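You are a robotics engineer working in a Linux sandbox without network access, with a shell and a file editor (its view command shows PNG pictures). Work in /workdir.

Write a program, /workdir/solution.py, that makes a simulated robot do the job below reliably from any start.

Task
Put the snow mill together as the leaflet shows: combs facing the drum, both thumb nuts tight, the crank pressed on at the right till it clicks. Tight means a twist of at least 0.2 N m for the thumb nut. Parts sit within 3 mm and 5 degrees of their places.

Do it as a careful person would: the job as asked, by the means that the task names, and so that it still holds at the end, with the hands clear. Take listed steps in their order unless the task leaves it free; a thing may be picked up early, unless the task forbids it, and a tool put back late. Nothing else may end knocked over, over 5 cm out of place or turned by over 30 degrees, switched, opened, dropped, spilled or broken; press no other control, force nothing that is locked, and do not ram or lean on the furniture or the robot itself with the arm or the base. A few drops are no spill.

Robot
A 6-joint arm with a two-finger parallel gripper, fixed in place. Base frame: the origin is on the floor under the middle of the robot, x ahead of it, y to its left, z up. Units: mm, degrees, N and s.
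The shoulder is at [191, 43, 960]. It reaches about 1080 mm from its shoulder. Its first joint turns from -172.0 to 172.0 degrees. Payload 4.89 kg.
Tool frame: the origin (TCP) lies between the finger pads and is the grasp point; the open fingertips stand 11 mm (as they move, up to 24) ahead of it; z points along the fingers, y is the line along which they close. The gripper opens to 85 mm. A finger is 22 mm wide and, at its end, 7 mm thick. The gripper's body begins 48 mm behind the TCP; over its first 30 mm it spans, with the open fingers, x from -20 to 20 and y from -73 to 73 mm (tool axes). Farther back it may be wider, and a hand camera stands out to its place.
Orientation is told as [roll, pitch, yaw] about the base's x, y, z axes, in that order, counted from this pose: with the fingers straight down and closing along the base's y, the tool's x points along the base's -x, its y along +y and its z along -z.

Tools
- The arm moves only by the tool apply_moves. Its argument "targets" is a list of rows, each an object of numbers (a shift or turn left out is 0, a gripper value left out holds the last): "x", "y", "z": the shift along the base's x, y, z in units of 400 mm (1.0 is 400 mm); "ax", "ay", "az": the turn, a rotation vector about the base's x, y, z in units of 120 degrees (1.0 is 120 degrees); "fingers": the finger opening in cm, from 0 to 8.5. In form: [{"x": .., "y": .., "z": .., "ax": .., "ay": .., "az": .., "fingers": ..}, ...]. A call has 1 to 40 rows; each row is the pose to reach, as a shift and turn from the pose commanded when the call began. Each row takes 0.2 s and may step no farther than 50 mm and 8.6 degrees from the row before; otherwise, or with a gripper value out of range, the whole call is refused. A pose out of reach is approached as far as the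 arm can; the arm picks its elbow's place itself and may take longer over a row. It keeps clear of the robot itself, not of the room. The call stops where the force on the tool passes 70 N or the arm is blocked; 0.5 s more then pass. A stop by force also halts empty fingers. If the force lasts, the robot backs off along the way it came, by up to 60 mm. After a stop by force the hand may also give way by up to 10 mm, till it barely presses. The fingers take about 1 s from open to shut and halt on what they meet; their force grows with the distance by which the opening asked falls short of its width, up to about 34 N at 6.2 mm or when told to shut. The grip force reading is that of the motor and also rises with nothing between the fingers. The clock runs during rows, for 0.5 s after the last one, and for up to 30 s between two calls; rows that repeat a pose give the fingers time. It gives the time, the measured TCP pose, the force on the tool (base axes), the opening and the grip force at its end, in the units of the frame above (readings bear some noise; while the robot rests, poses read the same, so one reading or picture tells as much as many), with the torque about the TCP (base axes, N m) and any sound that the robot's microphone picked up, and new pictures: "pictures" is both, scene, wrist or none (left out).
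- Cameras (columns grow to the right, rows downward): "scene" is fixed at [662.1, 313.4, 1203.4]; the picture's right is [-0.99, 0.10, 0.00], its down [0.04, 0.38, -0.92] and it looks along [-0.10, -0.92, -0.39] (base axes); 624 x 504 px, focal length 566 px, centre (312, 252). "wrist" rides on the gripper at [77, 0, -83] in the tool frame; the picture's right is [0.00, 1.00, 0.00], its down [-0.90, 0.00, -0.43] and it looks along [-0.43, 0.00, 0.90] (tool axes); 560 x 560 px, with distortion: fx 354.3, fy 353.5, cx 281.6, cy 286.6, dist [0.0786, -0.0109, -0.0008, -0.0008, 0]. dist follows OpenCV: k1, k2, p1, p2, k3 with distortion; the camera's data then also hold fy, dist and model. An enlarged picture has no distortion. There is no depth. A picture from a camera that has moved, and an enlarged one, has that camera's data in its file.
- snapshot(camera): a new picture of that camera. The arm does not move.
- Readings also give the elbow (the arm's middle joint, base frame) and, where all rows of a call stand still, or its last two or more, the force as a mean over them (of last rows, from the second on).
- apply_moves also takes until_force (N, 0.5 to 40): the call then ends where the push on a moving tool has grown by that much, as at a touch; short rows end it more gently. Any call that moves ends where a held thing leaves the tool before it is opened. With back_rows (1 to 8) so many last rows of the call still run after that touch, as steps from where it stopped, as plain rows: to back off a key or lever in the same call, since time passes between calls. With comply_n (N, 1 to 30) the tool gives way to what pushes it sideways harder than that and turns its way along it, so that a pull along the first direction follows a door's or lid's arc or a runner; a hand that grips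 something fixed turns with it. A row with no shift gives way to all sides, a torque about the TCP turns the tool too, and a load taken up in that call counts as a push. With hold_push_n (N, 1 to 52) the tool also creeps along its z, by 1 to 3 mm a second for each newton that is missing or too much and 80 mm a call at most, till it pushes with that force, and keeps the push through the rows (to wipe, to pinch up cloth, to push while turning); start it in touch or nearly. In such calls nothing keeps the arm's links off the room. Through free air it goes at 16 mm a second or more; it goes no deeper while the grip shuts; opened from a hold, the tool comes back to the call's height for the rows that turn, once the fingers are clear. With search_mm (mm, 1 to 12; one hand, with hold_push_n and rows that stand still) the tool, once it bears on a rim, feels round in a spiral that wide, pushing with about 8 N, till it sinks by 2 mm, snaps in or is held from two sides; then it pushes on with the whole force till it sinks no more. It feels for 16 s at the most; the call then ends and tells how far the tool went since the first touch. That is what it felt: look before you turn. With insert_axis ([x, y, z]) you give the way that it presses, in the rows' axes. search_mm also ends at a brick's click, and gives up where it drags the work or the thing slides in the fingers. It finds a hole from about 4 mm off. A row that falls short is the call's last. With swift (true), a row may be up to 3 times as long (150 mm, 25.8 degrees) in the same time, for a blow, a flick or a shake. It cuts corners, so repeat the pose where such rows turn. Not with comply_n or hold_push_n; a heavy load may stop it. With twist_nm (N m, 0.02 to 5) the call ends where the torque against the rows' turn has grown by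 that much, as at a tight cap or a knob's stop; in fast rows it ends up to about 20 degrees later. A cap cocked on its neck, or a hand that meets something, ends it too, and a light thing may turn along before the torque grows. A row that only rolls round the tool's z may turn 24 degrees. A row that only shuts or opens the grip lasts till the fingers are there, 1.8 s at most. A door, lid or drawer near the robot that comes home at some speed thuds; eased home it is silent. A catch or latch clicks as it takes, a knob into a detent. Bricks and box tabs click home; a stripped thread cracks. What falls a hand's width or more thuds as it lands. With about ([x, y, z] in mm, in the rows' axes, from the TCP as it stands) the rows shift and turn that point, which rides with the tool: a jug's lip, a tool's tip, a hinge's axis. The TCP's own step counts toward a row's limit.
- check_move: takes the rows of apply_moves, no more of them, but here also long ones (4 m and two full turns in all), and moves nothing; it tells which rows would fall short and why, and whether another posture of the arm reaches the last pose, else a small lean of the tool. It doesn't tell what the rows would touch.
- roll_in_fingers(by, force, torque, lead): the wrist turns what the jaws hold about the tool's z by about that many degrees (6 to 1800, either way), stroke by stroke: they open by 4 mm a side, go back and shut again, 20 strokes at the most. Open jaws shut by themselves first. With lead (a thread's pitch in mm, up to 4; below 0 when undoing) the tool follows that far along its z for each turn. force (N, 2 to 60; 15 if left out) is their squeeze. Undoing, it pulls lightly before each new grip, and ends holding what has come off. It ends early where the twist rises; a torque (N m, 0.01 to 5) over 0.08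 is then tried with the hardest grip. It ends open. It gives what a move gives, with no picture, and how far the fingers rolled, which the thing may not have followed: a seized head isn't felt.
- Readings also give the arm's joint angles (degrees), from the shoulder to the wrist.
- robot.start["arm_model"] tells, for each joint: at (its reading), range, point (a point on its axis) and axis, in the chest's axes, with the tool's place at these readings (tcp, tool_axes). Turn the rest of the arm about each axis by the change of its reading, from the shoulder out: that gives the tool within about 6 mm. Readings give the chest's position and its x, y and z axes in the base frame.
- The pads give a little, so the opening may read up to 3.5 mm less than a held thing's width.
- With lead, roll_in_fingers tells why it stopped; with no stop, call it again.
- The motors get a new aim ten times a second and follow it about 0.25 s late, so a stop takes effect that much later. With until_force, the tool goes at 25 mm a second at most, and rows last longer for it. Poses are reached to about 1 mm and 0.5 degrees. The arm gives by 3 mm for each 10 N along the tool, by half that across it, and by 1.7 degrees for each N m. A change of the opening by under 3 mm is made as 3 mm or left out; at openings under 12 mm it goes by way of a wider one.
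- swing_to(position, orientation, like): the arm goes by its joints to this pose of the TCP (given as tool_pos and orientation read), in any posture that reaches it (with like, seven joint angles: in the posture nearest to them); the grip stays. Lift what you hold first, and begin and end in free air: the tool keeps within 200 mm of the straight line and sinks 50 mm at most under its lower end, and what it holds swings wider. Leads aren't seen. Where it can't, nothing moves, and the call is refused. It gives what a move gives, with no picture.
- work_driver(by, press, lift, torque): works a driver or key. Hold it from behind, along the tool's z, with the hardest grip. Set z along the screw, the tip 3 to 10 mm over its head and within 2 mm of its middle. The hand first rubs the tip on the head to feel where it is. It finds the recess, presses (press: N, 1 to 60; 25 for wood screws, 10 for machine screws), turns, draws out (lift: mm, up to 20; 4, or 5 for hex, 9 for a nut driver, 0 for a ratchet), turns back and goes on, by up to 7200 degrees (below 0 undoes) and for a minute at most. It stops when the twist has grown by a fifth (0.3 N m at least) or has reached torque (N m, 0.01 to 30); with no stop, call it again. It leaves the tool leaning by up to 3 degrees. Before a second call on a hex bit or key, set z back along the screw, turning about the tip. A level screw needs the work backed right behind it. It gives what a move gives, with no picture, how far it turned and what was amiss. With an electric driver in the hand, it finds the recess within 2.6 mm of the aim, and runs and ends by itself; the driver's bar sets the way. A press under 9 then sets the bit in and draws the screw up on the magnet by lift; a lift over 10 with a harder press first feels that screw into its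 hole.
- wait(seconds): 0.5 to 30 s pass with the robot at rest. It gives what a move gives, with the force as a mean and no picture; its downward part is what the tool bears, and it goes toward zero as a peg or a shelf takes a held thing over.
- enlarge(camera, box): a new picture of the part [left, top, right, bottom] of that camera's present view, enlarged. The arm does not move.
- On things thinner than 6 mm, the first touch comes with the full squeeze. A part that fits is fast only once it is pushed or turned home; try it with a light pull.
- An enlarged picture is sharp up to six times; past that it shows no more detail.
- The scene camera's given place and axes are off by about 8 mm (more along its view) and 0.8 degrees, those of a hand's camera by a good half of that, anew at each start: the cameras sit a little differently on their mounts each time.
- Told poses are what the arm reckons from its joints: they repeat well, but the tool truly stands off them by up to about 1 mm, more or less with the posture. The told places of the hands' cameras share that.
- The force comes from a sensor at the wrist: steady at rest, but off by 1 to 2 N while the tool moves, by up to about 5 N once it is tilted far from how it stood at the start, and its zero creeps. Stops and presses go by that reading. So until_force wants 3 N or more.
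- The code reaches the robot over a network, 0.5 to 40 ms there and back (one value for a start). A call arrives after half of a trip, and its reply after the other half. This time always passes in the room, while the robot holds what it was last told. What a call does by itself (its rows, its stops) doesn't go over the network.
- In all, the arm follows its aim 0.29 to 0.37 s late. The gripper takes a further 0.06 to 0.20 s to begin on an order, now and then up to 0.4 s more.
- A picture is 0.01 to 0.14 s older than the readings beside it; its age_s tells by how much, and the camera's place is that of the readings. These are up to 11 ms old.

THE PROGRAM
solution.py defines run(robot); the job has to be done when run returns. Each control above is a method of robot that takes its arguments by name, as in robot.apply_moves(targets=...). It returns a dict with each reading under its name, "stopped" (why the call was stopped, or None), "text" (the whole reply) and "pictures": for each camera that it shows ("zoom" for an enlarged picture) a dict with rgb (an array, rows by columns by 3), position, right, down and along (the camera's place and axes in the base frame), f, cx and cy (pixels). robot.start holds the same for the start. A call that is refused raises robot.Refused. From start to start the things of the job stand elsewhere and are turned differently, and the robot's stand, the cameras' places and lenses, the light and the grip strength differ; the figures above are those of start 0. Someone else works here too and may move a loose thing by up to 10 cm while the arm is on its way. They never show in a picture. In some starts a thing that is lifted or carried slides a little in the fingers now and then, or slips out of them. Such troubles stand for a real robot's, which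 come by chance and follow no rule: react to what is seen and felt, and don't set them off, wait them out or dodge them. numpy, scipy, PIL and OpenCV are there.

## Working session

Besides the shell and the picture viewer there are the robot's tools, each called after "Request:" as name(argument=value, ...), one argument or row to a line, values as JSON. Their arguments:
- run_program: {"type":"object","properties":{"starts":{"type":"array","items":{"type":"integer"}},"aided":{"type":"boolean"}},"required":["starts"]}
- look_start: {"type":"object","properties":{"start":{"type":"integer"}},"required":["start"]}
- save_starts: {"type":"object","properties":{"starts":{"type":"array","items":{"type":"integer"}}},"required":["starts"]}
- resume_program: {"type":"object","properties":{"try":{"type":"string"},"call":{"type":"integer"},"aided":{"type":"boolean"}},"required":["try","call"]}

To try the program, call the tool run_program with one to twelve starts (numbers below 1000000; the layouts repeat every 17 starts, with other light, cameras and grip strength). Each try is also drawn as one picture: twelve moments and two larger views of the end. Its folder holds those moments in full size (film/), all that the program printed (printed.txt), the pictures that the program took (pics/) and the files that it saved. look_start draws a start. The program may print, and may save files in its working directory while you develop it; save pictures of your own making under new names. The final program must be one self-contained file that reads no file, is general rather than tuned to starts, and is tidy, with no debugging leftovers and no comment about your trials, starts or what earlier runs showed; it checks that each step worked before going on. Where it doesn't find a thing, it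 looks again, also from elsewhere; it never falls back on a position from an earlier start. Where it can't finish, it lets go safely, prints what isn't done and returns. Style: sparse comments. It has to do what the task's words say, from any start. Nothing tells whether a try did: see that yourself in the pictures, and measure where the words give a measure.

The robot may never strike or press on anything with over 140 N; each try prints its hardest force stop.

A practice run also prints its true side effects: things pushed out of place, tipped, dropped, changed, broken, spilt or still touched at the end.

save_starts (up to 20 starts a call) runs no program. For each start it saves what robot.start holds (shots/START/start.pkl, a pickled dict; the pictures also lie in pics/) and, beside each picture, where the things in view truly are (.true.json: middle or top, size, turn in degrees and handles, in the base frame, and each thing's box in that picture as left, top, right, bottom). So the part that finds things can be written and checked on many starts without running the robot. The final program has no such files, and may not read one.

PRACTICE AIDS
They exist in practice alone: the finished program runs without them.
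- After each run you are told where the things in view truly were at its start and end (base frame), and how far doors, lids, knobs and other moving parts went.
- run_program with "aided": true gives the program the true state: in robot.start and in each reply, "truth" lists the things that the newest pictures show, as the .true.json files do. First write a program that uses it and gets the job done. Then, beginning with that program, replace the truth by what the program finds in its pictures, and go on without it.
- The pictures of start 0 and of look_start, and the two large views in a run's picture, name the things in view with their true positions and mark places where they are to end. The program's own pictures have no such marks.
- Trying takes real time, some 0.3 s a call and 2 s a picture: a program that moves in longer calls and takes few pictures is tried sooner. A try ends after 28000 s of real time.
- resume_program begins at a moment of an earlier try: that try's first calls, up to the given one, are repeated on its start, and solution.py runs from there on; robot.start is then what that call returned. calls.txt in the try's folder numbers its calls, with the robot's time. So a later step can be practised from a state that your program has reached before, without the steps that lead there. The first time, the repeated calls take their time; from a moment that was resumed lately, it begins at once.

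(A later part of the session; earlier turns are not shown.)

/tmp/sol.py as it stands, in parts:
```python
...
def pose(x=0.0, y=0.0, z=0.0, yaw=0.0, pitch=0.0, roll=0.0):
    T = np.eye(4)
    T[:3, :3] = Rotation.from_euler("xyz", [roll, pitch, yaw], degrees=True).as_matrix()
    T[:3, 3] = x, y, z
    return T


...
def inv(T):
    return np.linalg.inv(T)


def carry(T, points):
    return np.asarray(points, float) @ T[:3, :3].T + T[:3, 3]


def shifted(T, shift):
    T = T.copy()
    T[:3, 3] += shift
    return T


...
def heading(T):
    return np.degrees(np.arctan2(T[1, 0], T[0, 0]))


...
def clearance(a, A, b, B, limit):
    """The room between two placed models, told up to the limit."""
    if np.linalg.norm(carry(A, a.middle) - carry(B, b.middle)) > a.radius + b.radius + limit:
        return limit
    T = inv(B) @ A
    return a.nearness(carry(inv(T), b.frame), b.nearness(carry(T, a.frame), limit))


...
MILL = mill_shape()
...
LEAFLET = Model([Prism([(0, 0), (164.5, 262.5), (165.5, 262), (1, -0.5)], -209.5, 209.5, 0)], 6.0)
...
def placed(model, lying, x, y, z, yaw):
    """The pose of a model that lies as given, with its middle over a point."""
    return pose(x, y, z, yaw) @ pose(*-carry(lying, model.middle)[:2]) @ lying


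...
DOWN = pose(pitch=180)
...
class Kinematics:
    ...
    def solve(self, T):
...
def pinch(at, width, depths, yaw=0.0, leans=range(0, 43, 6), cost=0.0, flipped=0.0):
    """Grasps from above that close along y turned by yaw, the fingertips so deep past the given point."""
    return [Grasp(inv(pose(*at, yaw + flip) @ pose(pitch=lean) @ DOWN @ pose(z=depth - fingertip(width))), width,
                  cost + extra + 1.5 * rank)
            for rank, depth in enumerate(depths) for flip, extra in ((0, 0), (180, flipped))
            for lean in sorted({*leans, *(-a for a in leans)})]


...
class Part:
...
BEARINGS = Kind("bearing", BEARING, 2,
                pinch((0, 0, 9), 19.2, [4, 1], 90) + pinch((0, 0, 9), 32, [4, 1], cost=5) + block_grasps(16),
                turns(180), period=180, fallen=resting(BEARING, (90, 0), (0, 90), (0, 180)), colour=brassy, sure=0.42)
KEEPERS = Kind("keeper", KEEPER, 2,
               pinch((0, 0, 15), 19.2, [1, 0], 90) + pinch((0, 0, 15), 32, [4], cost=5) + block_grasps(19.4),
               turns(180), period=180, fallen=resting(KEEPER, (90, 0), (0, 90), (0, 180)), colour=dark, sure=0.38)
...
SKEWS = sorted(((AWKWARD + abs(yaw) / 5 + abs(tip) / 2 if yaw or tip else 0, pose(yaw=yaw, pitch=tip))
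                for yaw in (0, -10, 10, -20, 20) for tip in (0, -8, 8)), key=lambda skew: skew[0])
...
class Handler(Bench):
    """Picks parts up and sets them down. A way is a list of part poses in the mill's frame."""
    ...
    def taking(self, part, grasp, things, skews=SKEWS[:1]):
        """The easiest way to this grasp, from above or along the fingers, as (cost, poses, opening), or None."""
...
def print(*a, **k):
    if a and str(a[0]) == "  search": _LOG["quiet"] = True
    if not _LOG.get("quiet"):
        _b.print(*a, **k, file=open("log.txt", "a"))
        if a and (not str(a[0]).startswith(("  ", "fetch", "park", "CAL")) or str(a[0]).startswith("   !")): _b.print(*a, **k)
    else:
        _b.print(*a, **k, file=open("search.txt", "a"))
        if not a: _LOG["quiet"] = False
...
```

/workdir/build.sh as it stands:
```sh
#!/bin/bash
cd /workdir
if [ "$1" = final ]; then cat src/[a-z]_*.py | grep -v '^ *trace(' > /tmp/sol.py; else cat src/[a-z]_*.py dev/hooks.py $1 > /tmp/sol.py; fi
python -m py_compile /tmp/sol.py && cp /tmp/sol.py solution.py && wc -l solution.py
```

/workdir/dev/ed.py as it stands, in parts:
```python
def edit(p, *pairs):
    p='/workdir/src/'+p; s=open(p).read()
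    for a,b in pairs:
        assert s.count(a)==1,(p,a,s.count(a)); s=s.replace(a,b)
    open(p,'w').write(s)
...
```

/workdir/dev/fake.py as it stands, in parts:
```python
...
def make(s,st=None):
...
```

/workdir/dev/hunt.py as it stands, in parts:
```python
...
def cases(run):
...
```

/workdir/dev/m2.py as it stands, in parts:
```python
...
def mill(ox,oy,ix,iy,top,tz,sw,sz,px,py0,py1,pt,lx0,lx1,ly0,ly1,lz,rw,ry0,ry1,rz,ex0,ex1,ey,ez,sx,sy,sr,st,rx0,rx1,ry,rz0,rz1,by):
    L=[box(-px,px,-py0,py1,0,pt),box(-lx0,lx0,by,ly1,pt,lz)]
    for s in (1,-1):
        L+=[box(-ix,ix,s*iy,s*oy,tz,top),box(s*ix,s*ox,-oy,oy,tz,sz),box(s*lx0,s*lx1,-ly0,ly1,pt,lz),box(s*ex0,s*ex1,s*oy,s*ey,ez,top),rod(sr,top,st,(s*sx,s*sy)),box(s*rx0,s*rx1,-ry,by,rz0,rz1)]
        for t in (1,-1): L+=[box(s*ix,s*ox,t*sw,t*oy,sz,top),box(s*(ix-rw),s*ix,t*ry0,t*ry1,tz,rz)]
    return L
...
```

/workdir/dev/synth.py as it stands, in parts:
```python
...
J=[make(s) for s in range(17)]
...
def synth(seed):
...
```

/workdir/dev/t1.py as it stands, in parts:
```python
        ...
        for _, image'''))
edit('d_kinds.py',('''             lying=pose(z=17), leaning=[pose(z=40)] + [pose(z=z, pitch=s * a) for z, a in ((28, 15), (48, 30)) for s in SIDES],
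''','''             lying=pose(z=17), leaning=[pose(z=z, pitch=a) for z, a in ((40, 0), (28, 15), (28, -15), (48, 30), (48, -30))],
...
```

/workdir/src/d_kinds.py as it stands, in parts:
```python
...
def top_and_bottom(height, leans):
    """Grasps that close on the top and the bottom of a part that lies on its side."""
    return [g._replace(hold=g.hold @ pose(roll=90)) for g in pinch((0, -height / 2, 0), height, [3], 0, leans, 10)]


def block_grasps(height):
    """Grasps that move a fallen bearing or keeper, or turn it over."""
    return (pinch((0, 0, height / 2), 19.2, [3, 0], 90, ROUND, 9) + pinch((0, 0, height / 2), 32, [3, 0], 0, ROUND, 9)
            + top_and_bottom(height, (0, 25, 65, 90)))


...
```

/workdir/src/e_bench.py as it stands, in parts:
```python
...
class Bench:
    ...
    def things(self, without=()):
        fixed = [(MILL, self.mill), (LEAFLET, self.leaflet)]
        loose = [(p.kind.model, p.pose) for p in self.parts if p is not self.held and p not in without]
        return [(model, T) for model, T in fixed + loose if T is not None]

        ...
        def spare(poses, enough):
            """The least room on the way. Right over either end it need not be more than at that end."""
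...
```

```bash
cd /workdir/runs; grep -B8 -A12 "met something" 045_start107/log.txt | cut -c1-260; echo =========; grep -B8 -A10 "met something" 045_start112/log.txt | cut -c1-260; echo ========; grep -B14 -A26 "something lies" 045_start112/log.txt | cut -c1-220
```

```text
  mill [ 0.15 -0.1  -0.06  0.   -0.    0.02] 0.89
  slid 0 0 1.0
  push 35 0.532786139984291 [-1.   1.2  0.7]
  == step 1 call 241 view 34
fetch screen 1.1 0 27.2
  locate screen 0.83 [-0.01  0.81 -0.05  0.    0.   -0.04]
  grip screen 12.0 11.2 [ 0.4 -0.4  0.3]
  regard [0.47 0.79 0.71] [-0.19  0.02  0.66  0.1  -3.81  0.05] [-0.25 -0.04 -2.05]
   ! the screen met something on its way (call 266, view 36)
  regard [0.47 0.79 0.72] [ 0.15  0.    0.49 -0.21 -0.17 -0.06] [-0.37 -0.11 -1.4 ]
  review drum rest 0.65 [ 0.63 -0.55  0.12  0.   -0.    0.29]
  review crank 0.56 [ 0.39 -0.82 -0.02  0.01 -0.01  0.24]
  review comb 0.63 [-0.65 -0.33  0.21 -0.    0.    0.37]
  review comb 0.53 [-0.49  0.19  0.12 -0.   -0.    0.06]
  review bearing 0.64 [-0.34  0.44  0.06 -0.    0.    0.02]
  review keeper 0.65 [-0.29  0.33  0.28 -0.    0.   -0.03]
  review thumb nut 0.84 [ 0.5  -0.75 -0.02 -0.    0.   -1.87]
fetch screen 1.2 0 27.2
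  locate screen 0.78 [-0.62  0.07  0.15  0.    0.    0.13]
  grip screen 12.0 11.2 [-0.3 -0.6  0.6]
  regard [0.47 0.8  0.72] [-0.27  0.   -0.5  -0.03 -0.29 -0.03] [-0.38  0.36 -1.89]
=========
park comb [-324. -106.    0.    0.    0.  -30.] 0.6 0 [ 0.  0. 18.] 4
  locate comb 0.66 [-0.47 -1.06 -0.02 -0.01 -0.   -0.51]
  grip comb 4.0 4 [-0.3  0.3 -0.7]
  regard [0.34 0.67 0.6 ] [-0.35 -0.06 -0.32 -0.22  0.53  0.27] [-0.56 -0.5  -1.47]
fetch drawer 1.2 0 28
  locate drawer 0.81 [-0.03 -0.06  0.09 -0.    0.   -0.39]
  grip drawer 12.1 12 [ 0.2 -0.2  1.7]
  regard [0.47 0.81 0.88] [-0.1  -0.01  0.6   0.34 -1.62  0.02] [-0.45 -0.18 -0.88]
   ! the drawer met something on its way (call 175, view 25)
  regard [0.47 0.53 0.91] [ 0.12  0.    0.2  -0.17 -3.86 -0.09] [-0.3   0.37 -1.19]
  review screen 0.92 [-0.54 -0.64 -0.17 -0.   -0.01  0.17]
  review crank 0.66 [ 0.03 -0.21 -0.1   0.02 -0.01  0.46]
  review comb 0.5 [0.79 0.07 0.03 0.01 0.01 0.09]
  review thumb nut 0.89 [-0.87  0.25  0.01  0.   -0.   -1.75]
  review bearing 0.64 [-0.53  0.21  0.09 -0.   -0.    0.17]
  review bearing 0.67 [0.03 0.93 0.06 0.   0.   1.87]
fetch drawer 2.2 0 28
  locate drawer 0.82 [ 0.8   0.48  0.04 -0.    0.   -0.25]
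  grip drawer 12.1 12 [-0.7  0.  -0.6]
========
  stroke -160 1400 [-4.   3.   0.6] [0.18, -0.08, 0.03] 24.8
  stroke -160 1710 [-2.7  3.2  3.9] [0.08, 0.15, 0.02] 24.8
  stroke -160 2020 [-3.9  4.3 -0.2] [-0.05, 0.07, 0.0] 24.8
   ~ 1202.3 739 {'stopped': 'stopped in row 22: the torque grew by the amount asked; the commanded pose is now the measured one'}
  stroke 17 2153 [-0.2 -0.3  0.2] [0.03, 0.02, -0.09] 24.8
   ~ 1219.3 747 {'stopped': 'stopped in row 16: the torque grew by the amount asked; the commanded pose is now the measured one'}
  stroke 129 2174 [ 0.2  0.  -0.6] [0.03, 0.02, -0.08] 25.2
  confirm thumb nut [-0.13 -0.51  0.77  0.19 -0.13  0.01] 0.98 0.85
  == step 11 call 752 view 79
park thumb nut [-140.  -60.    0.    0.    0.    0.] 5.5 16 [ 0.  0. 18.] 27.2
  locate thumb nut 0.8 [ 0.38 -0.62 -0.11  0.01 -0.   -6.06]
  grip thumb nut 26.8 27.2 [ 0.4 -1.2  0.8]
  regard [0.49 0.81 0.72] [-0.79 -0.08  0.21 -0.14  0.07  0.03] [-0.68  0.01 -1.59]
   ~ 1290.8 777 {'stopped': 'stopped in row 6: the held thing left the tool; the commanded pose is now the measured one'}
   ! something lies where the thumb nut was to be put down (call 777, view 81)
   ! the thumb nut slipped out of the fingers (call 779, view 81)
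  clumps [array([-139.,  -62.,   -0.])]
fetch thumb nut 0.0 0 43.2
  locate thumb nut 0.78 [ 0.02 -0.2  -0.1  -0.    0.   -4.3 ]
  grip thumb nut 14.8 27.2 [ 0.  -0.2 -0.1]
   ! the thumb nut was missed by the fingers (call 823, view 88)
  clumps [array([-111., -148.,   -0.])]
fetch thumb nut 0.0 0 43.2
  locate thumb nut 0.8 [ 0.13  0.12 -0.12  0.    0.   -0.52]
  grip thumb nut 25.9 27.2 [ 0.  -0.2 -0.1]
  regard [0.49 0.73 0.65] [ 0.18 -0.07 -0.04  0.02  0.16 -0.01] [ 0.13 -0.73 -0.86]
  mill [-0.01  0.32 -0.02  0.01  0.01 -0.07] 0.84
  lower [0. 0.] [ 0.13  0.07  7.05 -0.17  0.01 -0.01]
  span 160 -150 7.029432775060741
  stroke -150 150 [ 0.1 -0.6 -0.1] [0.07, 0.04, 0.03] 25.2
  stroke -150 460 [-0.5 -0.4 -0.5] [0.0, -0.02, 0.01] 24.8
  stroke -150 770 [0.  3.  2.9] [-0.01, 0.07, 0.02] 24.8
  stroke -150 1080 [-0.1  0.2 -0.1] [0.03, 0.02, 0.03] 24.8
  stroke -150 1390 [ 0.5 -0.5  2.6] [0.08, 0.08, 0.02] 24.8
  stroke -150 1700 [0.1 2.7 0.2] [-0.05, 0.02, 0.04] 24.8
  stroke -150 2010 [-0.3  0.   4.6] [0.05, 0.01, 0.03] 24.8
   ~ 1665.1 953 {'stopped': 'stopped in row 19: the torque grew by the amount asked; the commanded pose is now the measured one'}
  stroke 44 2126 [ 0.3 -0.4 -0.2] [0.04, 0.03, -0.06] 24.8
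   ~ 1682.4 961 {'stopped': 'stopped in row 18: the torque grew by the amount asked; the commanded pose is now the measured one'}
  stroke 136 2150 [ 1.1 -1.4 -0.1] [0.11, 0.1, -0.14] 26.8
  confirm thumb nut [ 0.02  0.27 -0.01 -0.18 -0.09  0.  ] 0.96 0.78
```

```bash
cd /workdir; cat src/d_arm.py
```

```text
# ---------------------------------------------------------------- the arm

UP = np.array([0.0, 0.0, 1.0])
DOWN = pose(pitch=180)
MOUNT = pose(77, 0, -83, pitch=-25.5) @ pose(yaw=90)
MAST_SWING = -106.3  # past this angle of the first joint the forearm meets the robot's own mast

# spare: how far the arm is from full stretch, from full fold and from the mast
Posture = collections.namedtuple("Posture", "swing roll spare spine")


class Failed(Exception):
    """A step did not work out."""


class Stuck(Exception):
    """Trying again is of no use."""


def tilt(tool):
    return np.degrees(np.arccos(np.clip(-tool[2, 2], -1, 1)))


class Kinematics:
    """Closed-form reach of the arm with its elbow up and its wrist down."""

    def __init__(self, start):
        model = start["arm_model"]
        live = [k for k, (low, high) in enumerate(model["range"]) if high > low]
        points, axes = (np.array(model[key])[live] for key in ("point", "axis"))
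        self.foot = points[0] + start["chest position"]
        self.offsets = (points - points[0]) @ axes[1]
        flat = points - self.offsets[:, None] * axes[1]
        self.upper, self.fore = np.linalg.norm(np.diff(flat[1:4], axis=0), axis=1)
        self.wrist = (points[4] - points[5]) @ axes[4]
        self.hand = (model["tcp"] - points[4]) @ axes[5]

    def solve(self, T):
        x, z = T[:3, 0], T[:3, 2]
        knuckle = T[:3, 3] - self.hand * z
        w = knuckle - self.foot
        swing = np.arctan2(w[1], w[0]) - np.arcsin(min(1.0, self.offsets[4] / np.hypot(w[0], w[1])))
        across = np.array([-np.sin(swing), np.cos(swing), 0])
        inward = unit(cross(across, z))
        wrist = knuckle + self.wrist * inward
        span = wrist - self.foot - self.offsets[4] * across
        length = np.linalg.norm(span)
        along = min(self.upper, (length ** 2 + self.upper ** 2 - self.fore ** 2) / (2 * length))
        elbow = (along * span + np.sqrt(self.upper ** 2 - along ** 2) * cross(span, across)) / length
        spine = [self.foot + elbow, self.foot + span, self.foot + span - 25 * across, wrist,
                 wrist + 25 * inward, knuckle, knuckle - 25 * z, knuckle + 100 * z]
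        mast = np.radians(MAST_SWING - 0.018 * max(0.0, length - 380))
        spare = np.array([self.upper + self.fore - length, length - 175, (swing - mast) * np.hypot(w[0], w[1])])
        roll = np.degrees(np.arctan2(cross(inward, x) @ z, inward @ x))
        return Posture(np.degrees(swing), roll, spare, spine)

    def links(self, T):
        """Points along the middle of the forearm and the wrist."""
        spine = np.array(self.solve(T).spine)
        return np.linspace(spine[:-1], spine[1:], 9).reshape(-1, 3)

    def reaches(self, T, spare=2.0):
        posture = self.solve(T)
        return abs(posture.roll) < 174 and posture.spare.min() > spare

    def nearest(self, T):
        """The pose, shifted sideways as far as the arm needs to reach it."""
        for _ in range(8):
            far, near, mast = np.maximum(2.5 - self.solve(T).spare, 0)
            if max(far, near, mast) < 1:
                break
            out = unit((T[:3, 3] - self.foot) * [1, 1, 0])
            T = shifted(T, (near - far) * out + mast * cross(UP, out))
        return T

    def split(self, T):
        """A pose as position, lean and heading, which blend without passing the wrist's stop."""
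        axis = cross(T[:3, 2], UP)
        lean = unit(axis) * np.degrees(np.arctan2(np.linalg.norm(axis), -T[2, 2]))
        posture = self.solve(T)
        counted = posture.swing - posture.roll
        return np.r_[T[:3, 3], lean, counted + wrap(heading(twist(np.r_[0, 0, 0, -lean]) @ T @ DOWN) - counted)]

    def join(self, v):
        return twist(v[:6]) @ pose(yaw=v[6]) @ DOWN

    def line(self, A, B, step=40.0, turn=7.0):
        """Poses after A on the way to B."""
        a, b = self.split(A), self.split(B)
        count = max(1, int(np.ceil(max(np.linalg.norm((b - a)[:3]) / step, np.linalg.norm((b - a)[3:]) / turn))))
        return [self.join(v) for v in np.linspace(a, b, count + 1)[1:]]

    def path(self, poses, step, turn=7.0):
        """The poses after the first, with more between them."""
        return [T for A, B in zip(poses, poses[1:]) for T in self.line(A, B, step, turn)]

    def effort(self, T):
        """How awkward a pose is."""
        posture = self.solve(T)
        return tilt(T) / 6 + (posture.roll / 150) ** 2 + max(0.0, 15 - posture.spare.min()) / 10


class Arm:
    """The robot's controls in terms of poses."""

    def __init__(self, robot):
        self.robot, self.kin, self.mount, self.sounds = robot, Kinematics(robot.start), MOUNT, ""
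        self.note(robot.start)

    def note(self, reply):
        roll, pitch, yaw = reply["orientation"]
        self.tool = pose(*reply["tool_pos"], yaw, pitch, roll) @ DOWN
        self.reply, self.width, self.force = reply, reply["width"], np.array(reply["force"])
        self.sounds += str(reply.get("heard") or "")
        return reply

    def rows(self, poses):
        rows, last = [], np.zeros(3)
        for T in poses:
            turn = untwist(T @ inv(self.tool))[3:]
            last = min(turn, turn - 360 * unit(turn), key=lambda v: np.linalg.norm(v - last))
            step = np.r_[(T[:3, 3] - self.tool[:3, 3]) / 400, last / 120]
            rows.append(dict(zip(("x", "y", "z", "ax", "ay", "az"), map(float, step))))
        return rows

    def can_pass(self, poses):
        """Asks the robot whether it can go through these poses, as far as rows can tell the turn."""
        poses = poses[::-1 - len(poses) // 32][::-1]
        rows = self.rows(self.kin.path([self.tool, *poses], 400, 50))
        rows = list(itertools.takewhile(lambda row: abs(row["az"]) * 120 < 290, rows))
        try:
            return not self.robot.check_move(targets=rows[:40]).get("would fall short")
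        except self.robot.Refused:
            return False

    def follow(self, poses, step=40.0, turn=7.0, **options):
        """Moves through the poses. Tells whether it went all the way."""
        path = self.kin.path([self.tool, *poses], step, turn)
        while path:
            count = 24 if any(gap(self.tool, T)[1] > 160 for T in path[:40]) else 40
            now, path = path[:count], path[count:]
            if self.note(self.robot.apply_moves(targets=self.rows(now), **options))["stopped"]:
                return False
            if gap(self.tool, now[-1])[0] > 8:
                return False
            if path:
                path[:1] = self.kin.line(self.tool, path[0], 45, 7.5)
        return True

    def go(self, *poses, step=40.0):
        if not self.follow(poses, step):
            raise Failed("the arm stopped short: " + str(self.reply["stopped"] or "out of reach"))

    def feel(self, T, force=6.0, step=1.5):
        """Moves till something pushes back. Tells whether it arrived."""
        return self.follow([T], step, until_force=force)

    def settle(self, T, within=0.25):
        """Works off the play of the joints."""
        for _ in range(4):
            distance, angle = gap(self.tool, T)
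            if distance < within and angle < within:
                return
            self.go(T)

    def grip(self, width):
        self.note(self.robot.apply_moves(targets=[{"fingers": float(np.clip(width, 0, OPEN)) / 10}] * 2))

    def rest(self, seconds=0.5):
        self.force = np.array(self.note(self.robot.wait(seconds=seconds))["mean force"])

    def picture(self, points=None):
        """An enlarged picture of these points, or of all that the hand camera sees."""
        optics = self.robot.start["pictures"]["wrist"]
        size = np.array(optics["rgb"].shape[1::-1])
        corner, side = np.zeros(2), size.min()
        if points is not None:
            local = carry(inv(self.tool @ self.mount), points)
            pixels = local[:, :2] / np.maximum(local[:, 2:], 20) * optics["f"] + [optics["cx"], optics["cy"]]
            low, high = np.clip(pixels.min(0), 0, size), np.clip(pixels.max(0), 0, size)
            side = np.clip((high - low).max() * 1.08 + 12, size.min() / 6, size.min())
            corner = np.clip((low + high - side) / 2, 0, size - side)
        box = [int(v) for v in (*corner, *(corner + side))]
        picture = self.robot.enlarge(camera="wrist", box=box)["pictures"]["zoom"]
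        return View(picture, self.tool @ self.mount, self.tool, self.width)
```

```bash
cd /workdir/dev; cat synth.py; echo; cat fallen.py | head -50
```

```text
# planner test on made-up layouts: synth.py A B | synth.py s seed...
from fake import *
J=[make(s) for s in range(17)]
POOL={k:[inv(j.mill)@p.pose for j in J for p in j.parts if p.kind is k] for k in KINDS}
POOL[BEARINGS]=POOL[KEEPERS]=POOL[BEARINGS]+POOL[KEEPERS]
def synth(seed):
    rng=np.random.default_rng(seed)
    while True:
        s=int(rng.integers(17)); j=make(s); j.parts=[]; o=J[rng.integers(17)]; j.leaflet=j.mill@inv(o.mill)@o.leaflet
        for k in (RESTS,CRANKS,HOPPERS,LIDS,DRAWERS,SCREENS,COMBS,COMBS,NUTS,NUTS,BEARINGS,BEARINGS,KEEPERS,KEEPERS):
            for _ in range(300):
                T=POOL[k][rng.integers(len(POOL[k]))]; x,y=carry(T,k.model.middle)[:2]+rng.uniform(-25,25,2)*[1,0.3 if k is RESTS else 1]
                yaw=heading(T)+rng.uniform(-6,6) if k in (RESTS,CRANKS) else rng.uniform(0,360)
                if k is RESTS: yaw=wrap(2*yaw)/2
                T=j.mill@placed(k.model,k.lying,x,y,0,yaw)
                if (clearance(k.model,T,MILL,j.mill,5)>0.5 and clearance(k.model,T,LEAFLET,j.leaflet,20)>17 and carry(inv(j.leaflet),T[:3,3])[1]<0 and y>-245
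                    and all(clearance(k.model,T,p.kind.model,p.pose,16)>15 for p in j.parts)): break
            else: break
            j.parts.append(Part(k,T))
            if k is RESTS: j.parts.append(Part(DRUMS,T@pose(z=33)))
        else:
            j.ground=cv2.convexHull(np.float32([carry(inv(j.mill),p.pose[:3,3])[:2] for p in j.parts])); return j,s
if __name__=='__main__':
    for seed in (map(int,sys.argv[2:]) if sys.argv[1]=='s' else range(int(sys.argv[1]),int(sys.argv[2]))):
        j,s=synth(seed); trial(stub(j),f'{seed}/{s}')

# planner test: a part of some kind has fallen at random places and attitudes
from fake import *
def one(s,seed,names):
    rng=np.random.default_rng(seed); L=pickle.load(open(rundir(f'start{s}')+'/log.pkl','rb')) if 0 else None
    st=ALL[s]; idx={'bearing':(2,3),'comb':(4,5),'keeper':(7,8),'thumb nut':(10,11),'drum':(6,),'crank':(12,),'lid':(13,),'hopper':(9,),'screen':(1,),'drawer':(0,)}
    name=names[rng.integers(len(names))]; k=idx[name][-1]
    j=stub(make(s,st[k])); part=[p for p in j.loose() if p.kind.name==name][0]; kind=part.kind
    while True:
        a=rng.integers(len(kind.attitudes[1:])); xy=carry(inv(j.mill),part.pose[:3,3])[:2]*rng.uniform(.5,1)+rng.normal(0,30,2)
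        T=j.mill@pose(*xy,0,rng.uniform(0,360))@kind.attitudes[1:][a]
        if all(clearance(kind.model,T,*t,5)>1 for t in j.things([part])) and xy[1]>-250: break
    part.pose=T; steps=list(j.steps()); j.steps=lambda:steps[:k+1]
    return trial(j,f'{s}/{seed} {name} att{a} {xy.round()}',k)
ALL={}
for r in sorted(glob.glob('/workdir/runs/02[35]_*')):
    st=pickle.load(open(r+'/log.pkl','rb'))['states']
    if len(st)>=14 and len(st[0]['parts'])==15: ALL[int(r.split('start')[1])]=st
if __name__=='__main__':
    for seed in range(int(sys.argv[1]),int(sys.argv[2])): one(sorted(ALL)[seed%len(ALL)],seed,sys.argv[3].split(','))
```

```bash
cd /workdir/dev; (timeout 1700 ./py synth.py 1000 1030 > /tmp/a.txt 2>&1 &  timeout 1700 ./py synth.py 1030 1060 > /tmp/b.txt 2>&1; wait); cat /tmp/a.txt /tmp/b.txt | cut -c1-60 | awk '{print $1,$2}' | tr '\n' ';'; echo; grep -h FAIL /tmp/a.txt /tmp/b.txt | cut -c1-420
```

```text
Still running in the background as job /tmp/bash_jobs.1000/41499d3a3f7d (pid 13397).
```

```bash
cd /workdir; cat src/a_geom.py
```

```text
"""Assembles the snow mill. Lengths are in mm, angles in degrees, poses are 4x4 matrices."""
import collections
import functools
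import itertools

import cv2
import numpy as np
from scipy import ndimage, optimize
from scipy.sparse import csgraph, csr_matrix
from scipy.spatial.distance import cdist
from scipy.spatial.transform import Rotation


# ---------------------------------------------------------------- geometry

def pose(x=0.0, y=0.0, z=0.0, yaw=0.0, pitch=0.0, roll=0.0):
    T = np.eye(4)
    T[:3, :3] = Rotation.from_euler("xyz", [roll, pitch, yaw], degrees=True).as_matrix()
    T[:3, 3] = x, y, z
    return T


def twist(v):
    """Pose from a shift and a rotation vector."""
    T = np.eye(4)
    T[:3, :3] = cv2.Rodrigues(np.radians(np.asarray(v[3:6], float)))[0]
    T[:3, 3] = v[:3]
    return T


def untwist(T):
    return np.r_[T[:3, 3], Rotation.from_matrix(T[:3, :3]).as_rotvec(degrees=True)]


def inv(T):
    return np.linalg.inv(T)


def carry(T, points):
    return np.asarray(points, float) @ T[:3, :3].T + T[:3, 3]


def shifted(T, shift):
    T = T.copy()
    T[:3, 3] += shift
    return T


def unit(v):
    return v / np.maximum(np.linalg.norm(v, axis=-1, keepdims=True), 1e-9)


def cross(a, b):
    return np.array([a[1] * b[2] - a[2] * b[1], a[2] * b[0] - a[0] * b[2], a[0] * b[1] - a[1] * b[0]])


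def wrap(angle):
    return (angle + 180.0) % 360.0 - 180.0


def heading(T):
    return np.degrees(np.arctan2(T[1, 0], T[0, 0]))


def raised(T, height):
    return shifted(T, [0, 0, height])


def gap(A, B):
    """Distance and angle between two poses."""
    v = untwist(inv(A) @ B)
    return np.linalg.norm(v[:3]), np.linalg.norm(v[3:])


class Prism:
    """A convex outline drawn out along an axis. A hollow one is edges only, a clear one hides nothing."""

    def __init__(self, outline, low, high, axis=2, smooth=False, hollow=False, clear=False, weight=1.0):
        self.smooth, self.hollow, self.clear, self.weight = smooth, hollow, clear, weight
        o = np.array(outline, float)
        after = np.roll(o, -1, 0)
        if np.sum(o[:, 0] * after[:, 1] - o[:, 1] * after[:, 0]) < 0:
            o = o[::-1]
        axes = np.delete(np.eye(3), axis, 0)
        side = unit(np.roll(o, -1, 0) - o)
        low, high = sorted((low, high))
        self.up = np.eye(3)[axis]
        self.sides = np.c_[side[:, 1], -side[:, 0]] @ axes
        self.foot, self.top = o @ axes + self.up * low, o @ axes + self.up * high
        self.corners = np.vstack([self.foot, self.top])
        self.normals = np.vstack([self.sides, self.up, -self.up])
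        self.offsets = np.r_[np.sum(self.sides * self.foot, 1), high, -low]

    def edges(self):
        """Each edge's ends, the normals of its faces, and whether it shows in outline only."""
        for k in range(len(self.foot)):
            yield self.top[k], self.top[(k + 1) % len(self.foot)], self.sides[k], self.up, False
            if not self.hollow:
                yield self.foot[k], self.foot[(k + 1) % len(self.foot)], self.sides[k], -self.up, False
                yield self.foot[k], self.top[k], self.sides[k - 1], self.sides[k], self.smooth

    def distance(self, points):
        """A lower bound of each point's distance, negative inside."""
        return np.max(points @ self.normals.T - self.offsets, axis=1)


def box(x0, x1, y0, y1, z0, z1, **kind):
    return Prism([(x0, y0), (x1, y0), (x1, y1), (x0, y1)], z0, z1, **kind)


def rod(radius, low, high, at=(0, 0), axis=2, **kind):
    a = np.arange(24) * np.pi / 12
    return Prism(np.c_[np.cos(a), np.sin(a)] * radius * 1.005 + at, low, high, axis, smooth=True, **kind)


def bevelled(x0, x1, y0, y1, c):
    return [(x0 + c, y0), (x1 - c, y0), (x1, y0 + c), (x1, y1 - c),
            (x1 - c, y1), (x0 + c, y1), (x0, y1 - c), (x0, y0 + c)]


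class Model:
    """A union of prisms, with points sampled along its edges."""

    def __init__(self, prisms, step=2.0):
        self.solids = [p for p in prisms if not p.hollow]
        self.corners = np.vstack([p.corners for p in prisms])
        self.low, self.high = self.corners.min(0), self.corners.max(0)
        self.middle = (self.low + self.high) / 2
        self.radius = np.linalg.norm(self.corners - self.middle, axis=1).max()
        rows = []
        for prism in prisms:
            for a, b, n1, n2, soft in prism.edges():
                length = np.linalg.norm(b - a)
                count = max(1, int(length / step))
                at = (np.arange(count)[:, None] + 0.5) / count
                rest = np.r_[(b - a) / length, n1, n2, soft, prism.hollow, prism.weight * length / count]
                rows.append(np.c_[a + at * (b - a), np.tile(rest, (count, 1))])
        rows = np.vstack(rows)
        self.frame = np.vstack([rows[:, :3], self.corners, [s.corners.mean(0) for s in self.solids]])
        p, n1, n2 = rows[:, 0:3], rows[:, 6:9], rows[:, 9:12]
        filled = sum(self.distance(p + 0.2 * unit(d)) < 0 for d in (n1 - n2, n2 - n1, n1 + n2))
        rows = rows[((filled % 2 == 0) | (rows[:, 13] > 0)) & (rows[:, 14] > 0)]
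        self.points, self.tangents, self.n1, self.n2 = (rows[:, k:k + 3] for k in (0, 3, 6, 9))
        self.soft, self.weights = rows[:, 12] > 0, rows[:, 14]

    def distance(self, points):
        return np.min([s.distance(points) for s in self.solids], axis=0)

    def nearness(self, points, limit):
        """How near the points come, told up to the limit."""
        points = points[np.all((points > self.low - limit) & (points < self.high + limit), axis=1)]
        return min(limit, self.distance(points).min()) if len(points) else limit

    def hides(self, points, eye, slack=-0.12):
        """Which points are hidden from the eye, both in the model's frame."""
        hidden = np.zeros(len(points), bool)
        rays, reach = unit(eye - points), np.linalg.norm(eye - points, axis=1)
        for s in (s for s in self.solids if not s.clear):
            rate = rays @ s.normals.T
            t = (s.offsets + slack - points @ s.normals.T) / np.where(np.abs(rate) < 1e-9, 1e-9, rate)
            enter = np.where(rate <= -1e-9, t, 0).max(1)
            leave = np.where(rate > -1e-9, t, np.inf).min(1)
            hidden |= np.maximum(enter, 0) < np.minimum(leave, reach)
        return hidden

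    def showing(self, eye):
        """Indices of the edge points that the eye sees."""
        rays = unit(eye - self.points)
        a, b = np.sum(rays * self.n1, 1), np.sum(rays * self.n2, 1)
        index = np.flatnonzero(np.where(self.soft, a * b <= 0, np.maximum(a, b) > 0))
        return index[~self.hides(self.points[index], eye)]


def clearance(a, A, b, B, limit):
    """The room between two placed models, told up to the limit."""
    if np.linalg.norm(carry(A, a.middle) - carry(B, b.middle)) > a.radius + b.radius + limit:
        return limit
    T = inv(B) @ A
    return a.nearness(carry(inv(T), b.frame), b.nearness(carry(T, a.frame), limit))
```

```bash
ls /tmp/bash_jobs.1000/41499d3a3f7d; cat /tmp/bash_jobs.1000/41499d3a3f7d/stdout; pgrep -af synth.py; cat /tmp/a.txt /tmp/b.txt | wc -l; grep -h FAIL /tmp/a.txt /tmp/b.txt | cut -c1-420
```

```text
pid
rc
stderr
stdout
waiter
1000/3 17;1001/15 25;1002/10 304;1003/5 14;1004/12 337;1005/7 12;1006/8 87;1007/0 20;1008/6 19;1009/12 29;1010/11 28;1011/4 18;1012/12 17;1013/2 16;1014/10 70;1015/9 19;1016/10 11;1017/16 15;1018/15 58;1019/5 85;1020/14 16;1021/2 23;1022/14 63;1023/4 79;1024/9 19;1025/12 124;1026/10 17;1027/10 54;1028/9 23;1029/9 13;1030/6 16;1031/15 14;1032/7 19;1033/10 12;1034/10 19;1035/3 39;1036/6 14;1037/6 61;1038/7 32;1039/8 35;1040/5 13;1041/14 42;1042/12 15;1043/11 49;1044/4 29;1045/12 72;1046/0 17;1047/2 17;1048/12 31;1049/15 25;1050/5 29;1051/1 74;1052/10 13;1053/4 57;1054/4 160;1055/7 21;1056/11 12;1057/14 56;1058/16 13;1059/10 55;
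1002/10 304 s; park bearing ; park thumb nut ; FAIL left keeper Failed('no way to bring the keeper to the mill') ['drop_in', 'fetch', 'arrange']
1004/12 337 s; park drawer ; park comb ; park bearing ; FAIL right keeper Failed('no way to bring the keeper to the mill') ['drop_in', 'fetch', 'arrange']
1023/4 79 s; park drawer ; park thumb nut ; park comb ; drawer 6.1 6 28; FAIL left bearing Failed('no way to bring the bearing to the mill') ['drop_in', 'fetch', 'arrange']
1025/12 124 s; park thumb nut ; park comb ; drawer 6.4 6 28; FAIL left bearing Failed('no way to bring the bearing to the mill') ['drop_in', 'fetch', 'arrange']
1044/4 29 s; park comb ; FAIL left bearing Failed('no way to bring the bearing to the mill') ['drop_in', 'fetch', 'arrange']
1045/12 72 s; park thumb nut ; park comb ; FAIL left bearing Failed('no way to bring the bearing to the mill') ['drop_in', 'fetch', 'arrange']
1053/4 57 s; park drawer ; park thumb nut ; FAIL left bearing Failed('no way to bring the bearing to the mill') ['drop_in', 'fetch', 'arrange']
1054/4 160 s; park drawer ; park comb ; keeper 4.8 12 35.2; FAIL left keeper Failed('no way to bring the keeper to the mill') ['drop_in', 'fetch', 'arrange']
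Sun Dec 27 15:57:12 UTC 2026
60
1002/10 304 s; park bearing ; park thumb nut ; FAIL left keeper Failed('no way to bring the keeper to the mill') ['drop_in', 'fetch', 'arrange']
1004/12 337 s; park drawer ; park comb ; park bearing ; FAIL right keeper Failed('no way to bring the keeper to the mill') ['drop_in', 'fetch', 'arrange']
1023/4 79 s; park drawer ; park thumb nut ; park comb ; drawer 6.1 6 28; FAIL left bearing Failed('no way to bring the bearing to the mill') ['drop_in', 'fetch', 'arrange']
1025/12 124 s; park thumb nut ; park comb ; drawer 6.4 6 28; FAIL left bearing Failed('no way to bring the bearing to the mill') ['drop_in', 'fetch', 'arrange']
1044/4 29 s; park comb ; FAIL left bearing Failed('no way to bring the bearing to the mill') ['drop_in', 'fetch', 'arrange']
1045/12 72 s; park thumb nut ; park comb ; FAIL left bearing Failed('no way to bring the bearing to the mill') ['drop_in', 'fetch', 'arrange']
1053/4 57 s; park drawer ; park thumb nut ; FAIL left bearing Failed('no way to bring the bearing to the mill') ['drop_in', 'fetch', 'arrange']
1054/4 160 s; park drawer ; park comb ; keeper 4.8 12 35.2; FAIL left keeper Failed('no way to bring the keeper to the mill') ['drop_in', 'fetch', 'arrange']
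```

```bash
cd /workdir/dev; cat > t6.py <<'E'
from synth import *
def info(j,p):
    m=carry(p.pose,p.kind.model.middle); sp=j.kin.solve(shifted(DOWN,m+[0,0,10])).spare[0]
    return f"{p.kind.name} {carry(inv(j.mill),m)[:2].round()} yaw {round(heading(inv(j.mill)@p.pose))%180} spare {sp:.0f} mill {clearance(p.kind.model,p.pose,MILL,j.mill,200):.0f} leaf {clearance(p.kind.model,p.pose,LEAFLET,j.leaflet,200):.0f}"
print('real layouts, least spare:')
for s,j in enumerate(J):
    ps=sorted((p for p in j.parts if p.kind in (BEARINGS,KEEPERS)),key=lambda p:j.kin.solve(shifted(DOWN,p.pose[:3,3])).spare[0]); print(s,info(j,ps[0]))
for seed in (1002,1004,1023,1025,1044,1045,1053,1054):
    j,s=synth(seed)
    for p in j.parts:
        if p.kind in (BEARINGS,KEEPERS) and not any(j.taking(p,gr,[t for t in j.things() if t[0] in (MILL,LEAFLET)],SKEWS if gr.width<20 else SKEWS[:1]) for gr in p.kind.grasps): print(seed,s,info(j,p))
E
./py t6.py
```

```text
real layouts, least spare:
0 bearing [ 15. 136.] yaw 2 spare 4 mill 54 leaf 42
1 keeper [-142.  121.] yaw 92 spare 119 mill 51 leaf 65
2 keeper [-165.    2.] yaw 85 spare 238 mill 70 leaf 113
3 bearing [-210.  157.] yaw 167 spare 27 mill 123 leaf 18
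4 keeper [-343.   65.] yaw 6 spare 5 mill 200 leaf 84
5 bearing [-142.  -68.] yaw 14 spare 316 mill 50 leaf 200
6 bearing [ 43. 153.] yaw 129 spare 91 mill 52 leaf 28
7 keeper [-275.  -17.] yaw 56 spare 148 mill 132 leaf 174
8 keeper [-124.  140.] yaw 156 spare 3 mill 58 leaf 43
9 keeper [  0. 100.] yaw 79 spare 207 mill 20 leaf 46
10 keeper [-181.   50.] yaw 46 spare 88 mill 64 leaf 124
11 keeper [-134.   12.] yaw 19 spare 227 mill 36 leaf 140
12 keeper [-137.   89.] yaw 147 spare -8 mill 46 leaf 68
13 bearing [-174.  -49.] yaw 94 spare 230 mill 81 leaf 151
14 keeper [-113.  -45.] yaw 155 spare 241 mill 19 leaf 178
15 bearing [-237.  -32.] yaw 88 spare 51 mill 144 leaf 141
16 keeper [-270.  133.] yaw 66 spare 99 mill 178 leaf 25
1002 10 keeper [17. 99.] yaw 160 spare 39 mill 13 leaf 71
1004 12 keeper [ 37. 112.] yaw 13 spare -20 mill 26 leaf 60
1004 12 keeper [ 12. 155.] yaw 15 spare -63 mill 60 leaf 25
1023 4 bearing [ 21. 111.] yaw 27 spare -31 mill 22 leaf 63
1025 12 bearing [24. 87.] yaw 47 spare 6 mill 5 leaf 33
1044 4 bearing [ 37. 153.] yaw 35 spare -75 mill 51 leaf 22
1045 12 bearing [ -1. 105.] yaw 118 spare -12 mill 19 leaf 66
1053 4 bearing [ 10. 110.] yaw 91 spare -29 mill 36 leaf 73
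1054 4 keeper [63. 94.] yaw 101 spare -22 mill 15 leaf 80
```

```bash
cd /workdir/dev; cp -r ../src /tmp/src_1600; cat > t7.py <<'E'
# blocks behind the mill, at far mill places: how often can the fingers get at them?
from synth import *
rng=np.random.default_rng(1); cases=[]
while len(cases)<60:
    s=int(rng.choice([0,4,8,10,12,15,3,6,7,11,13])); j=make(s); o=J[rng.integers(17)]; j.leaflet=j.mill@inv(o.mill)@o.leaflet; k=(BEARINGS,KEEPERS)[rng.integers(2)]
    T=j.mill@placed(k.model,k.lying,rng.uniform(-110,110),rng.uniform(85,150),0,rng.uniform(0,180))
    sp=j.kin.solve(shifted(DOWN,T[:3,3]+[0,0,18])).spare[0]
    if clearance(k.model,T,MILL,j.mill,30)>17 and clearance(k.model,T,LEAFLET,j.leaflet,20)>17 and carry(inv(j.leaflet),T[:3,3])[1]<0 and -10<sp<90: cases.append((j,Part(k,T),sp,s))
bad=0
for j,p,sp,s in cases[int(sys.argv[1])::2]:
    th=[(MILL,j.mill),(LEAFLET,j.leaflet)]
    def ok(G): return any(j.taking(p,gr,th,SKEWS if gr.width<20 else SKEWS[:1]) for gr in G)
    if not ok(p.kind.grasps):
        h=p.kind.model.high[2]
        print(s,p.kind.name,carry(inv(j.mill),p.pose[:3,3])[:2].round(),round(heading(inv(j.mill)@p.pose))%180,'spare',round(sp),
              [(d,ok(pinch((0,d,h/2),19.2,[3],90,(0,6,12,18,24))),ok(pinch((d*.75,0,h/2),32,[3],0,(0,6,12,18,24)))) for d in (8,16)],flush=True)
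E
(timeout 550 ./py t7.py 0 > /tmp/a.txt 2>&1 & timeout 550 ./py t7.py 1 > /tmp/b.txt 2>&1; wait); cat /tmp/a.txt /tmp/b.txt
```

```text
0 bearing [-10. 123.] 151 spare 18 [(8, True, False), (16, True, False)]
8 bearing [ 29. 109.] 137 spare 20 [(8, False, False), (16, False, False)]
10 bearing [ 38. 140.] 169 spare -5 [(8, False, False), (16, False, False)]
0 keeper [  8. 106.] 142 spare 35 [(8, False, False), (16, False, False)]
0 keeper [  5. 105.] 71 spare 36 [(8, True, False), (16, True, False)]
0 bearing [ 31. 122.] 157 spare 18 [(8, False, False), (16, True, False)]
```

```bash
cd /workdir/dev; cat > e1.py <<'E'
from ed import *
edit('d_kinds.py',
('''    """Grasps that move a fallen bearing or keeper, or turn it over."""
''','''    """Grasps that turn a fallen bearing or keeper over, or take one by its end where room is short."""
'''),
('''            + top_and_bottom(height, (0, 25, 65, 90)))
''','''            + top_and_bottom(height, (0, 25, 65, 90)) + pinch((0, 15, height / 2), 19.2, [3], 90, range(0, 25, 6), 16))
'''))
E
./py e1.py; (timeout 550 ./py t7.py 0 > /tmp/a.txt 2>&1 & timeout 550 ./py t7.py 1 > /tmp/b.txt 2>&1; wait); cat /tmp/a.txt /tmp/b.txt | cut -c1-50; timeout 400 ./py synth.py s 1002 | cut -c1-300
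./py resume.py 045_start102 2 3; cat >> /tmp/res.py <<'E'
for _k in (BEARINGS,):
    _k.grasps = _k.grasps[-18:]
E
cd ..; ./build.sh /tmp/res.py
```

```text
8 bearing [ 29. 109.] 137 spare 20 [(8, False, Fal
10 bearing [ 38. 140.] 169 spare -5 [(8, False, Fa
0 keeper [  8. 106.] 142 spare 35 [(8, False, Fals
0 bearing [ 31. 122.] 157 spare 18 [(8, False, Fal
2114 solution.py
resume at call 236
2116 solution.py
```

```bash
cd /workdir/dev; ./py resume.py 045_start102 2 3; cat >> /tmp/res.py <<'E'
_taking = Handler.taking
def _ntaking(self, part, grasp, *a):
    if part.kind is BEARINGS and part in self.parts and not hasattr(part, "moved") and not any(grasp is x for x in BEARINGS.grasps[-18:]): return None
    return _taking(self, part, grasp, *a)
Handler.taking = _ntaking
_sd = Handler.set_down
def _nsd(self, spot):
    self.held.moved = True
    return _sd(self, spot)
Handler.set_down = _nsd
E
cd ..; ./build.sh /tmp/res.py; (cd dev; timeout 1500 ./py synth.py s 1002 > /tmp/c.txt 2>&1 &)
```

```text
2114 solution.py
resume at call 236
2124 solution.py
```

Request:
resume_program(
  try="045_start102",
  call=236,
)

```text
start 102: the program ran to its end; ended at 846 s after 164 calls; force stops 0; side effects: none; picture: runs/046_start102/film.png
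truly, at the start (base frame, mm): snow screen middle [646.0, -267.0, 751.0], turned -97.0 degrees; snow drawer middle [756.0, -569.0, 766.0], turned -155.0 degrees; brass bearing middle [670.0, -425.0, 748.0], turned -57.0 degrees; bearing keeper middle [739.0, -391.0, 750.0], turned 155.0 degrees; steel comb middle [457.0, -439.0, 770.0], turned 162.0 degrees; brass bearing middle [676.0, -683.0, 748.0], turned 47.0 degrees; bearing keeper middle [837.0, -455.0, 750.0], turned 129.0 degrees; steel comb middle [359.0, -514.0, 770.0], turned 154.0 degrees; toothed drum middle [255.0, -593.0, 773.0], turned 123.0 degrees; mill hopper middle [502.0, -763.0, 765.0], turned -126.0 degrees; hopper lid middle [327.0, -705.0, 756.0], turned -121.0 degrees; thumb nut middle [569.0, -450.0, 749.0], turned -160.0 degrees; thumb nut middle [446.0, -519.0, 749.0], turned 1.0 degrees; mill crank middle [422.0, -620.0, 751.0], turned -125.0 degrees; drum rest middle [262.0, -587.0, 757.0], turned -147.0 degrees
truly, at the end (base frame, mm): snow screen middle [582.0, -567.0, 817.0], turned -135.0 degrees; snow drawer middle [584.0, -569.0, 772.0], turned -135.0 degrees; brass bearing middle [558.0, -609.0, 832.0], turned -135.0 degrees; bearing keeper middle [739.0, -391.0, 750.0], turned 155.0 degrees; steel comb middle [562.0, -378.0, 770.0], turned 135.0 degrees; brass bearing middle [676.0, -683.0, 748.0], turned 47.0 degrees; bearing keeper middle [837.0, -455.0, 750.0], turned 129.0 degrees; steel comb middle [359.0, -514.0, 770.0], turned 154.0 degrees; toothed drum middle [255.0, -593.0, 773.0], turned 123.0 degrees; mill hopper middle [502.0, -763.0, 765.0], turned -126.0 degrees; hopper lid middle [327.0, -705.0, 756.0], turned -121.0 degrees; thumb nut middle [569.0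, -450.0, 749.0], turned -160.0 degrees; thumb nut middle [365.0, -576.0, 749.0], turned 4.0 degrees; mill crank middle [422.0, -620.0, 751.0], turned -125.0 degrees; leaflet middle [805.0, -782.0, 873.0], turned -136.0 degrees; drum rest middle [262.0, -587.0, 757.0], turned -147.0 degrees
   ! no way to bring the bearing to the mill (call 65, view 6)
   ! no way to bring the bearing to the mill (call 74, view 8)
   ! no way to bring the bearing to the mill (call 83, view 10)
   ! no way to bring the bearing to the mill (call 92, view 12)
   ! no way to bring the bearing to the mill (call 101, view 14)
   ! no way to bring the bearing to the mill (call 110, view 16)
   ! no way to bring the bearing to the mill (call 119, view 18)
   ! no way to bring the bearing to the mill (call 128, view 20)
   ! no way to bring the bearing to the mill (call 137, view 22)
   ! no way to bring the bearing to the mill (call 146, view 24)
   ! no way to bring the bearing to the mill (call 155, view 26)
   ! no way to bring the bearing to the mill (call 164, view 28)
FAILED Stuck(Failed('no way to bring the bearing to the mill')) [('_run', 2114), ('_nattempt', 2102), ('attempt', 1995)]
cpu 316
```

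```bash
cd /workdir; head -24 runs/046_start102/log.txt | cut -c1-170; cat /tmp/c.txt | cut -c1-300
```

```text
  == step 0 call 0 view 0
park bearing [-140.  -40.    0.    0.    0.    0.] 16.3 0 [ 0.  0. 18.] 19.2
  locate bearing 0.55 [ 0.13  0.29  0.12 -0.   -0.    0.02]
  grip bearing 19.2 19.2 [ 1.6 -0.3  0.1]
  regard [0.36 0.69 0.61] [ 0.08 -0.03 -0.03  0.01  0.41  0.01] [ 2.01 -0.78 -1.11]
fetch bearing 0.0 0 35.2
  locate bearing 0.51 [ 0.4   0.02  0.17 -0.   -0.    0.01]
  grip bearing 19.2 19.2 [ 1.  -0.1  0.9]
  regard [0.36 0.64 0.57] [ 0.21  0.   -0.56  0.04  0.04  0.08] [ 1.03 -0.52 -0.53]
  mill [ 0.02 -0.07  0.11 -0.01  0.01  0.01] 0.74
  lower [0. 0.] [ 0.46  0.28  0.06 -0.04 -0.36 -0.11]
  confirm bearing [ 0.56  0.11  0.6  -0.03  0.03 -0.01] 0.94 0.48
  == step 1 call 65 view 6
   ! no way to bring the bearing to the mill (call 65, view 6)
  review hopper 0.85 [ 0.55  0.29 -0.15  0.   -0.02 -0.04]
  review bearing 0.59 [ 0.01 -0.11  0.14 -0.   -0.   -0.06]
   ! no way to bring the bearing to the mill (call 74, view 8)
  review hopper 0.85 [-0.19 -0.08 -0.2   0.   -0.03  0.15]
  review bearing 0.6 [-0.04  0.08 -0.12 -0.   -0.   -0.1 ]
   ! no way to bring the bearing to the mill (call 83, view 10)
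  review hopper 0.81 [-0.14 -0.45 -0.24  0.01 -0.03  0.01]
  review bearing 0.59 [ 0.18  0.05 -0.08 -0.    0.    0.07]
   ! no way to bring the bearing to the mill (call 92, view 12)
  review hopper 0.84 [-0.04  0.54  0.22  0.   -0.01 -0.01]
1002/10 367 s; park bearing ; park thumb nut ; FAIL left keeper Failed('no way to bring the keeper to the mill') ['drop_in', 'fetch', 'arrange']
```

```bash
cd /workdir; cp -r src /tmp/src_1625; ./build.sh final; awk 'length>120{print FILENAME": "FNR": "length}' solution.py; grep -n "print(\|trace\|open(\|_tb\|truth\|pickle\|TODO" solution.py; grep -n "#" solution.py; python - <<'E'
import ast,re,collections
src=open('/workdir/solution.py').read(); tree=ast.parse(src)
words=collections.Counter(re.findall(r'[A-Za-z_]\w*',src))
names=set()
for n in ast.walk(tree):
    if isinstance(n,(ast.FunctionDef,ast.ClassDef)): names.add(n.name)
    if isinstance(n,ast.Name) and isinstance(n.ctx,ast.Store): names.add(n.id)
    if isinstance(n,ast.Attribute) and isinstance(n.ctx,ast.Store): names.add(n.attr)
    if isinstance(n,ast.alias): names.add(n.asname or n.name)
print('used once:',[n for n in names if words[n]<2])
for f in ast.walk(tree):
    if isinstance(f,ast.FunctionDef):
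        st={n.id for n in ast.walk(f) if isinstance(n,ast.Name) and isinstance(n.ctx,ast.Store)}|{a.arg for a in f.args.args}
        ld={n.id for n in ast.walk(f) if isinstance(n,ast.Name) and isinstance(n.ctx,ast.Load)}
        u=st-ld-{'_','self'}
        if u: print(f.name,u)
E
python -m pyflakes solution.py 2>&1 | head; python -m pycodestyle --max-line-length=120 solution.py 2>&1 | head
```

```text
2007 solution.py
solution.py: 979: 123
1994:                print("While withdrawing:", failure)
2006:        print(f"Stopped: {failure}. Not fitted:", ", ".join(name for name, *_ in to_do))
14:# ---------------------------------------------------------------- geometry
182:# ---------------------------------------------------------------- the kit
183:# Each part is drawn as it sits in the mill: x to the right, y to the back, z up.
299:# ---------------------------------------------------------------- vision
625:    # Turning about the vertical leaves the camera's height open: the pads settle it.
637:# ---------------------------------------------------------------- the arm
642:MAST_SWING = -106.3  # past this angle of the first joint the forearm meets the robot's own mast
644:# spare: how far the arm is from full stretch, from full fold and from the mast
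824:# ---------------------------------------------------------------- parts and grasps
826:# hold: the part's pose in the tool frame
941:# ---------------------------------------------------------------- the bench
1345:# ---------------------------------------------------------------- picking and placing
1352:# (cost, turn) away from a square grasp, for blocks in tight places: the pads square them up
1681:# ---------------------------------------------------------------- the job
used once: ['run']
regard {'score'}
python3.13: No module named pyflakes
python3.13: No module named pycodestyle
```

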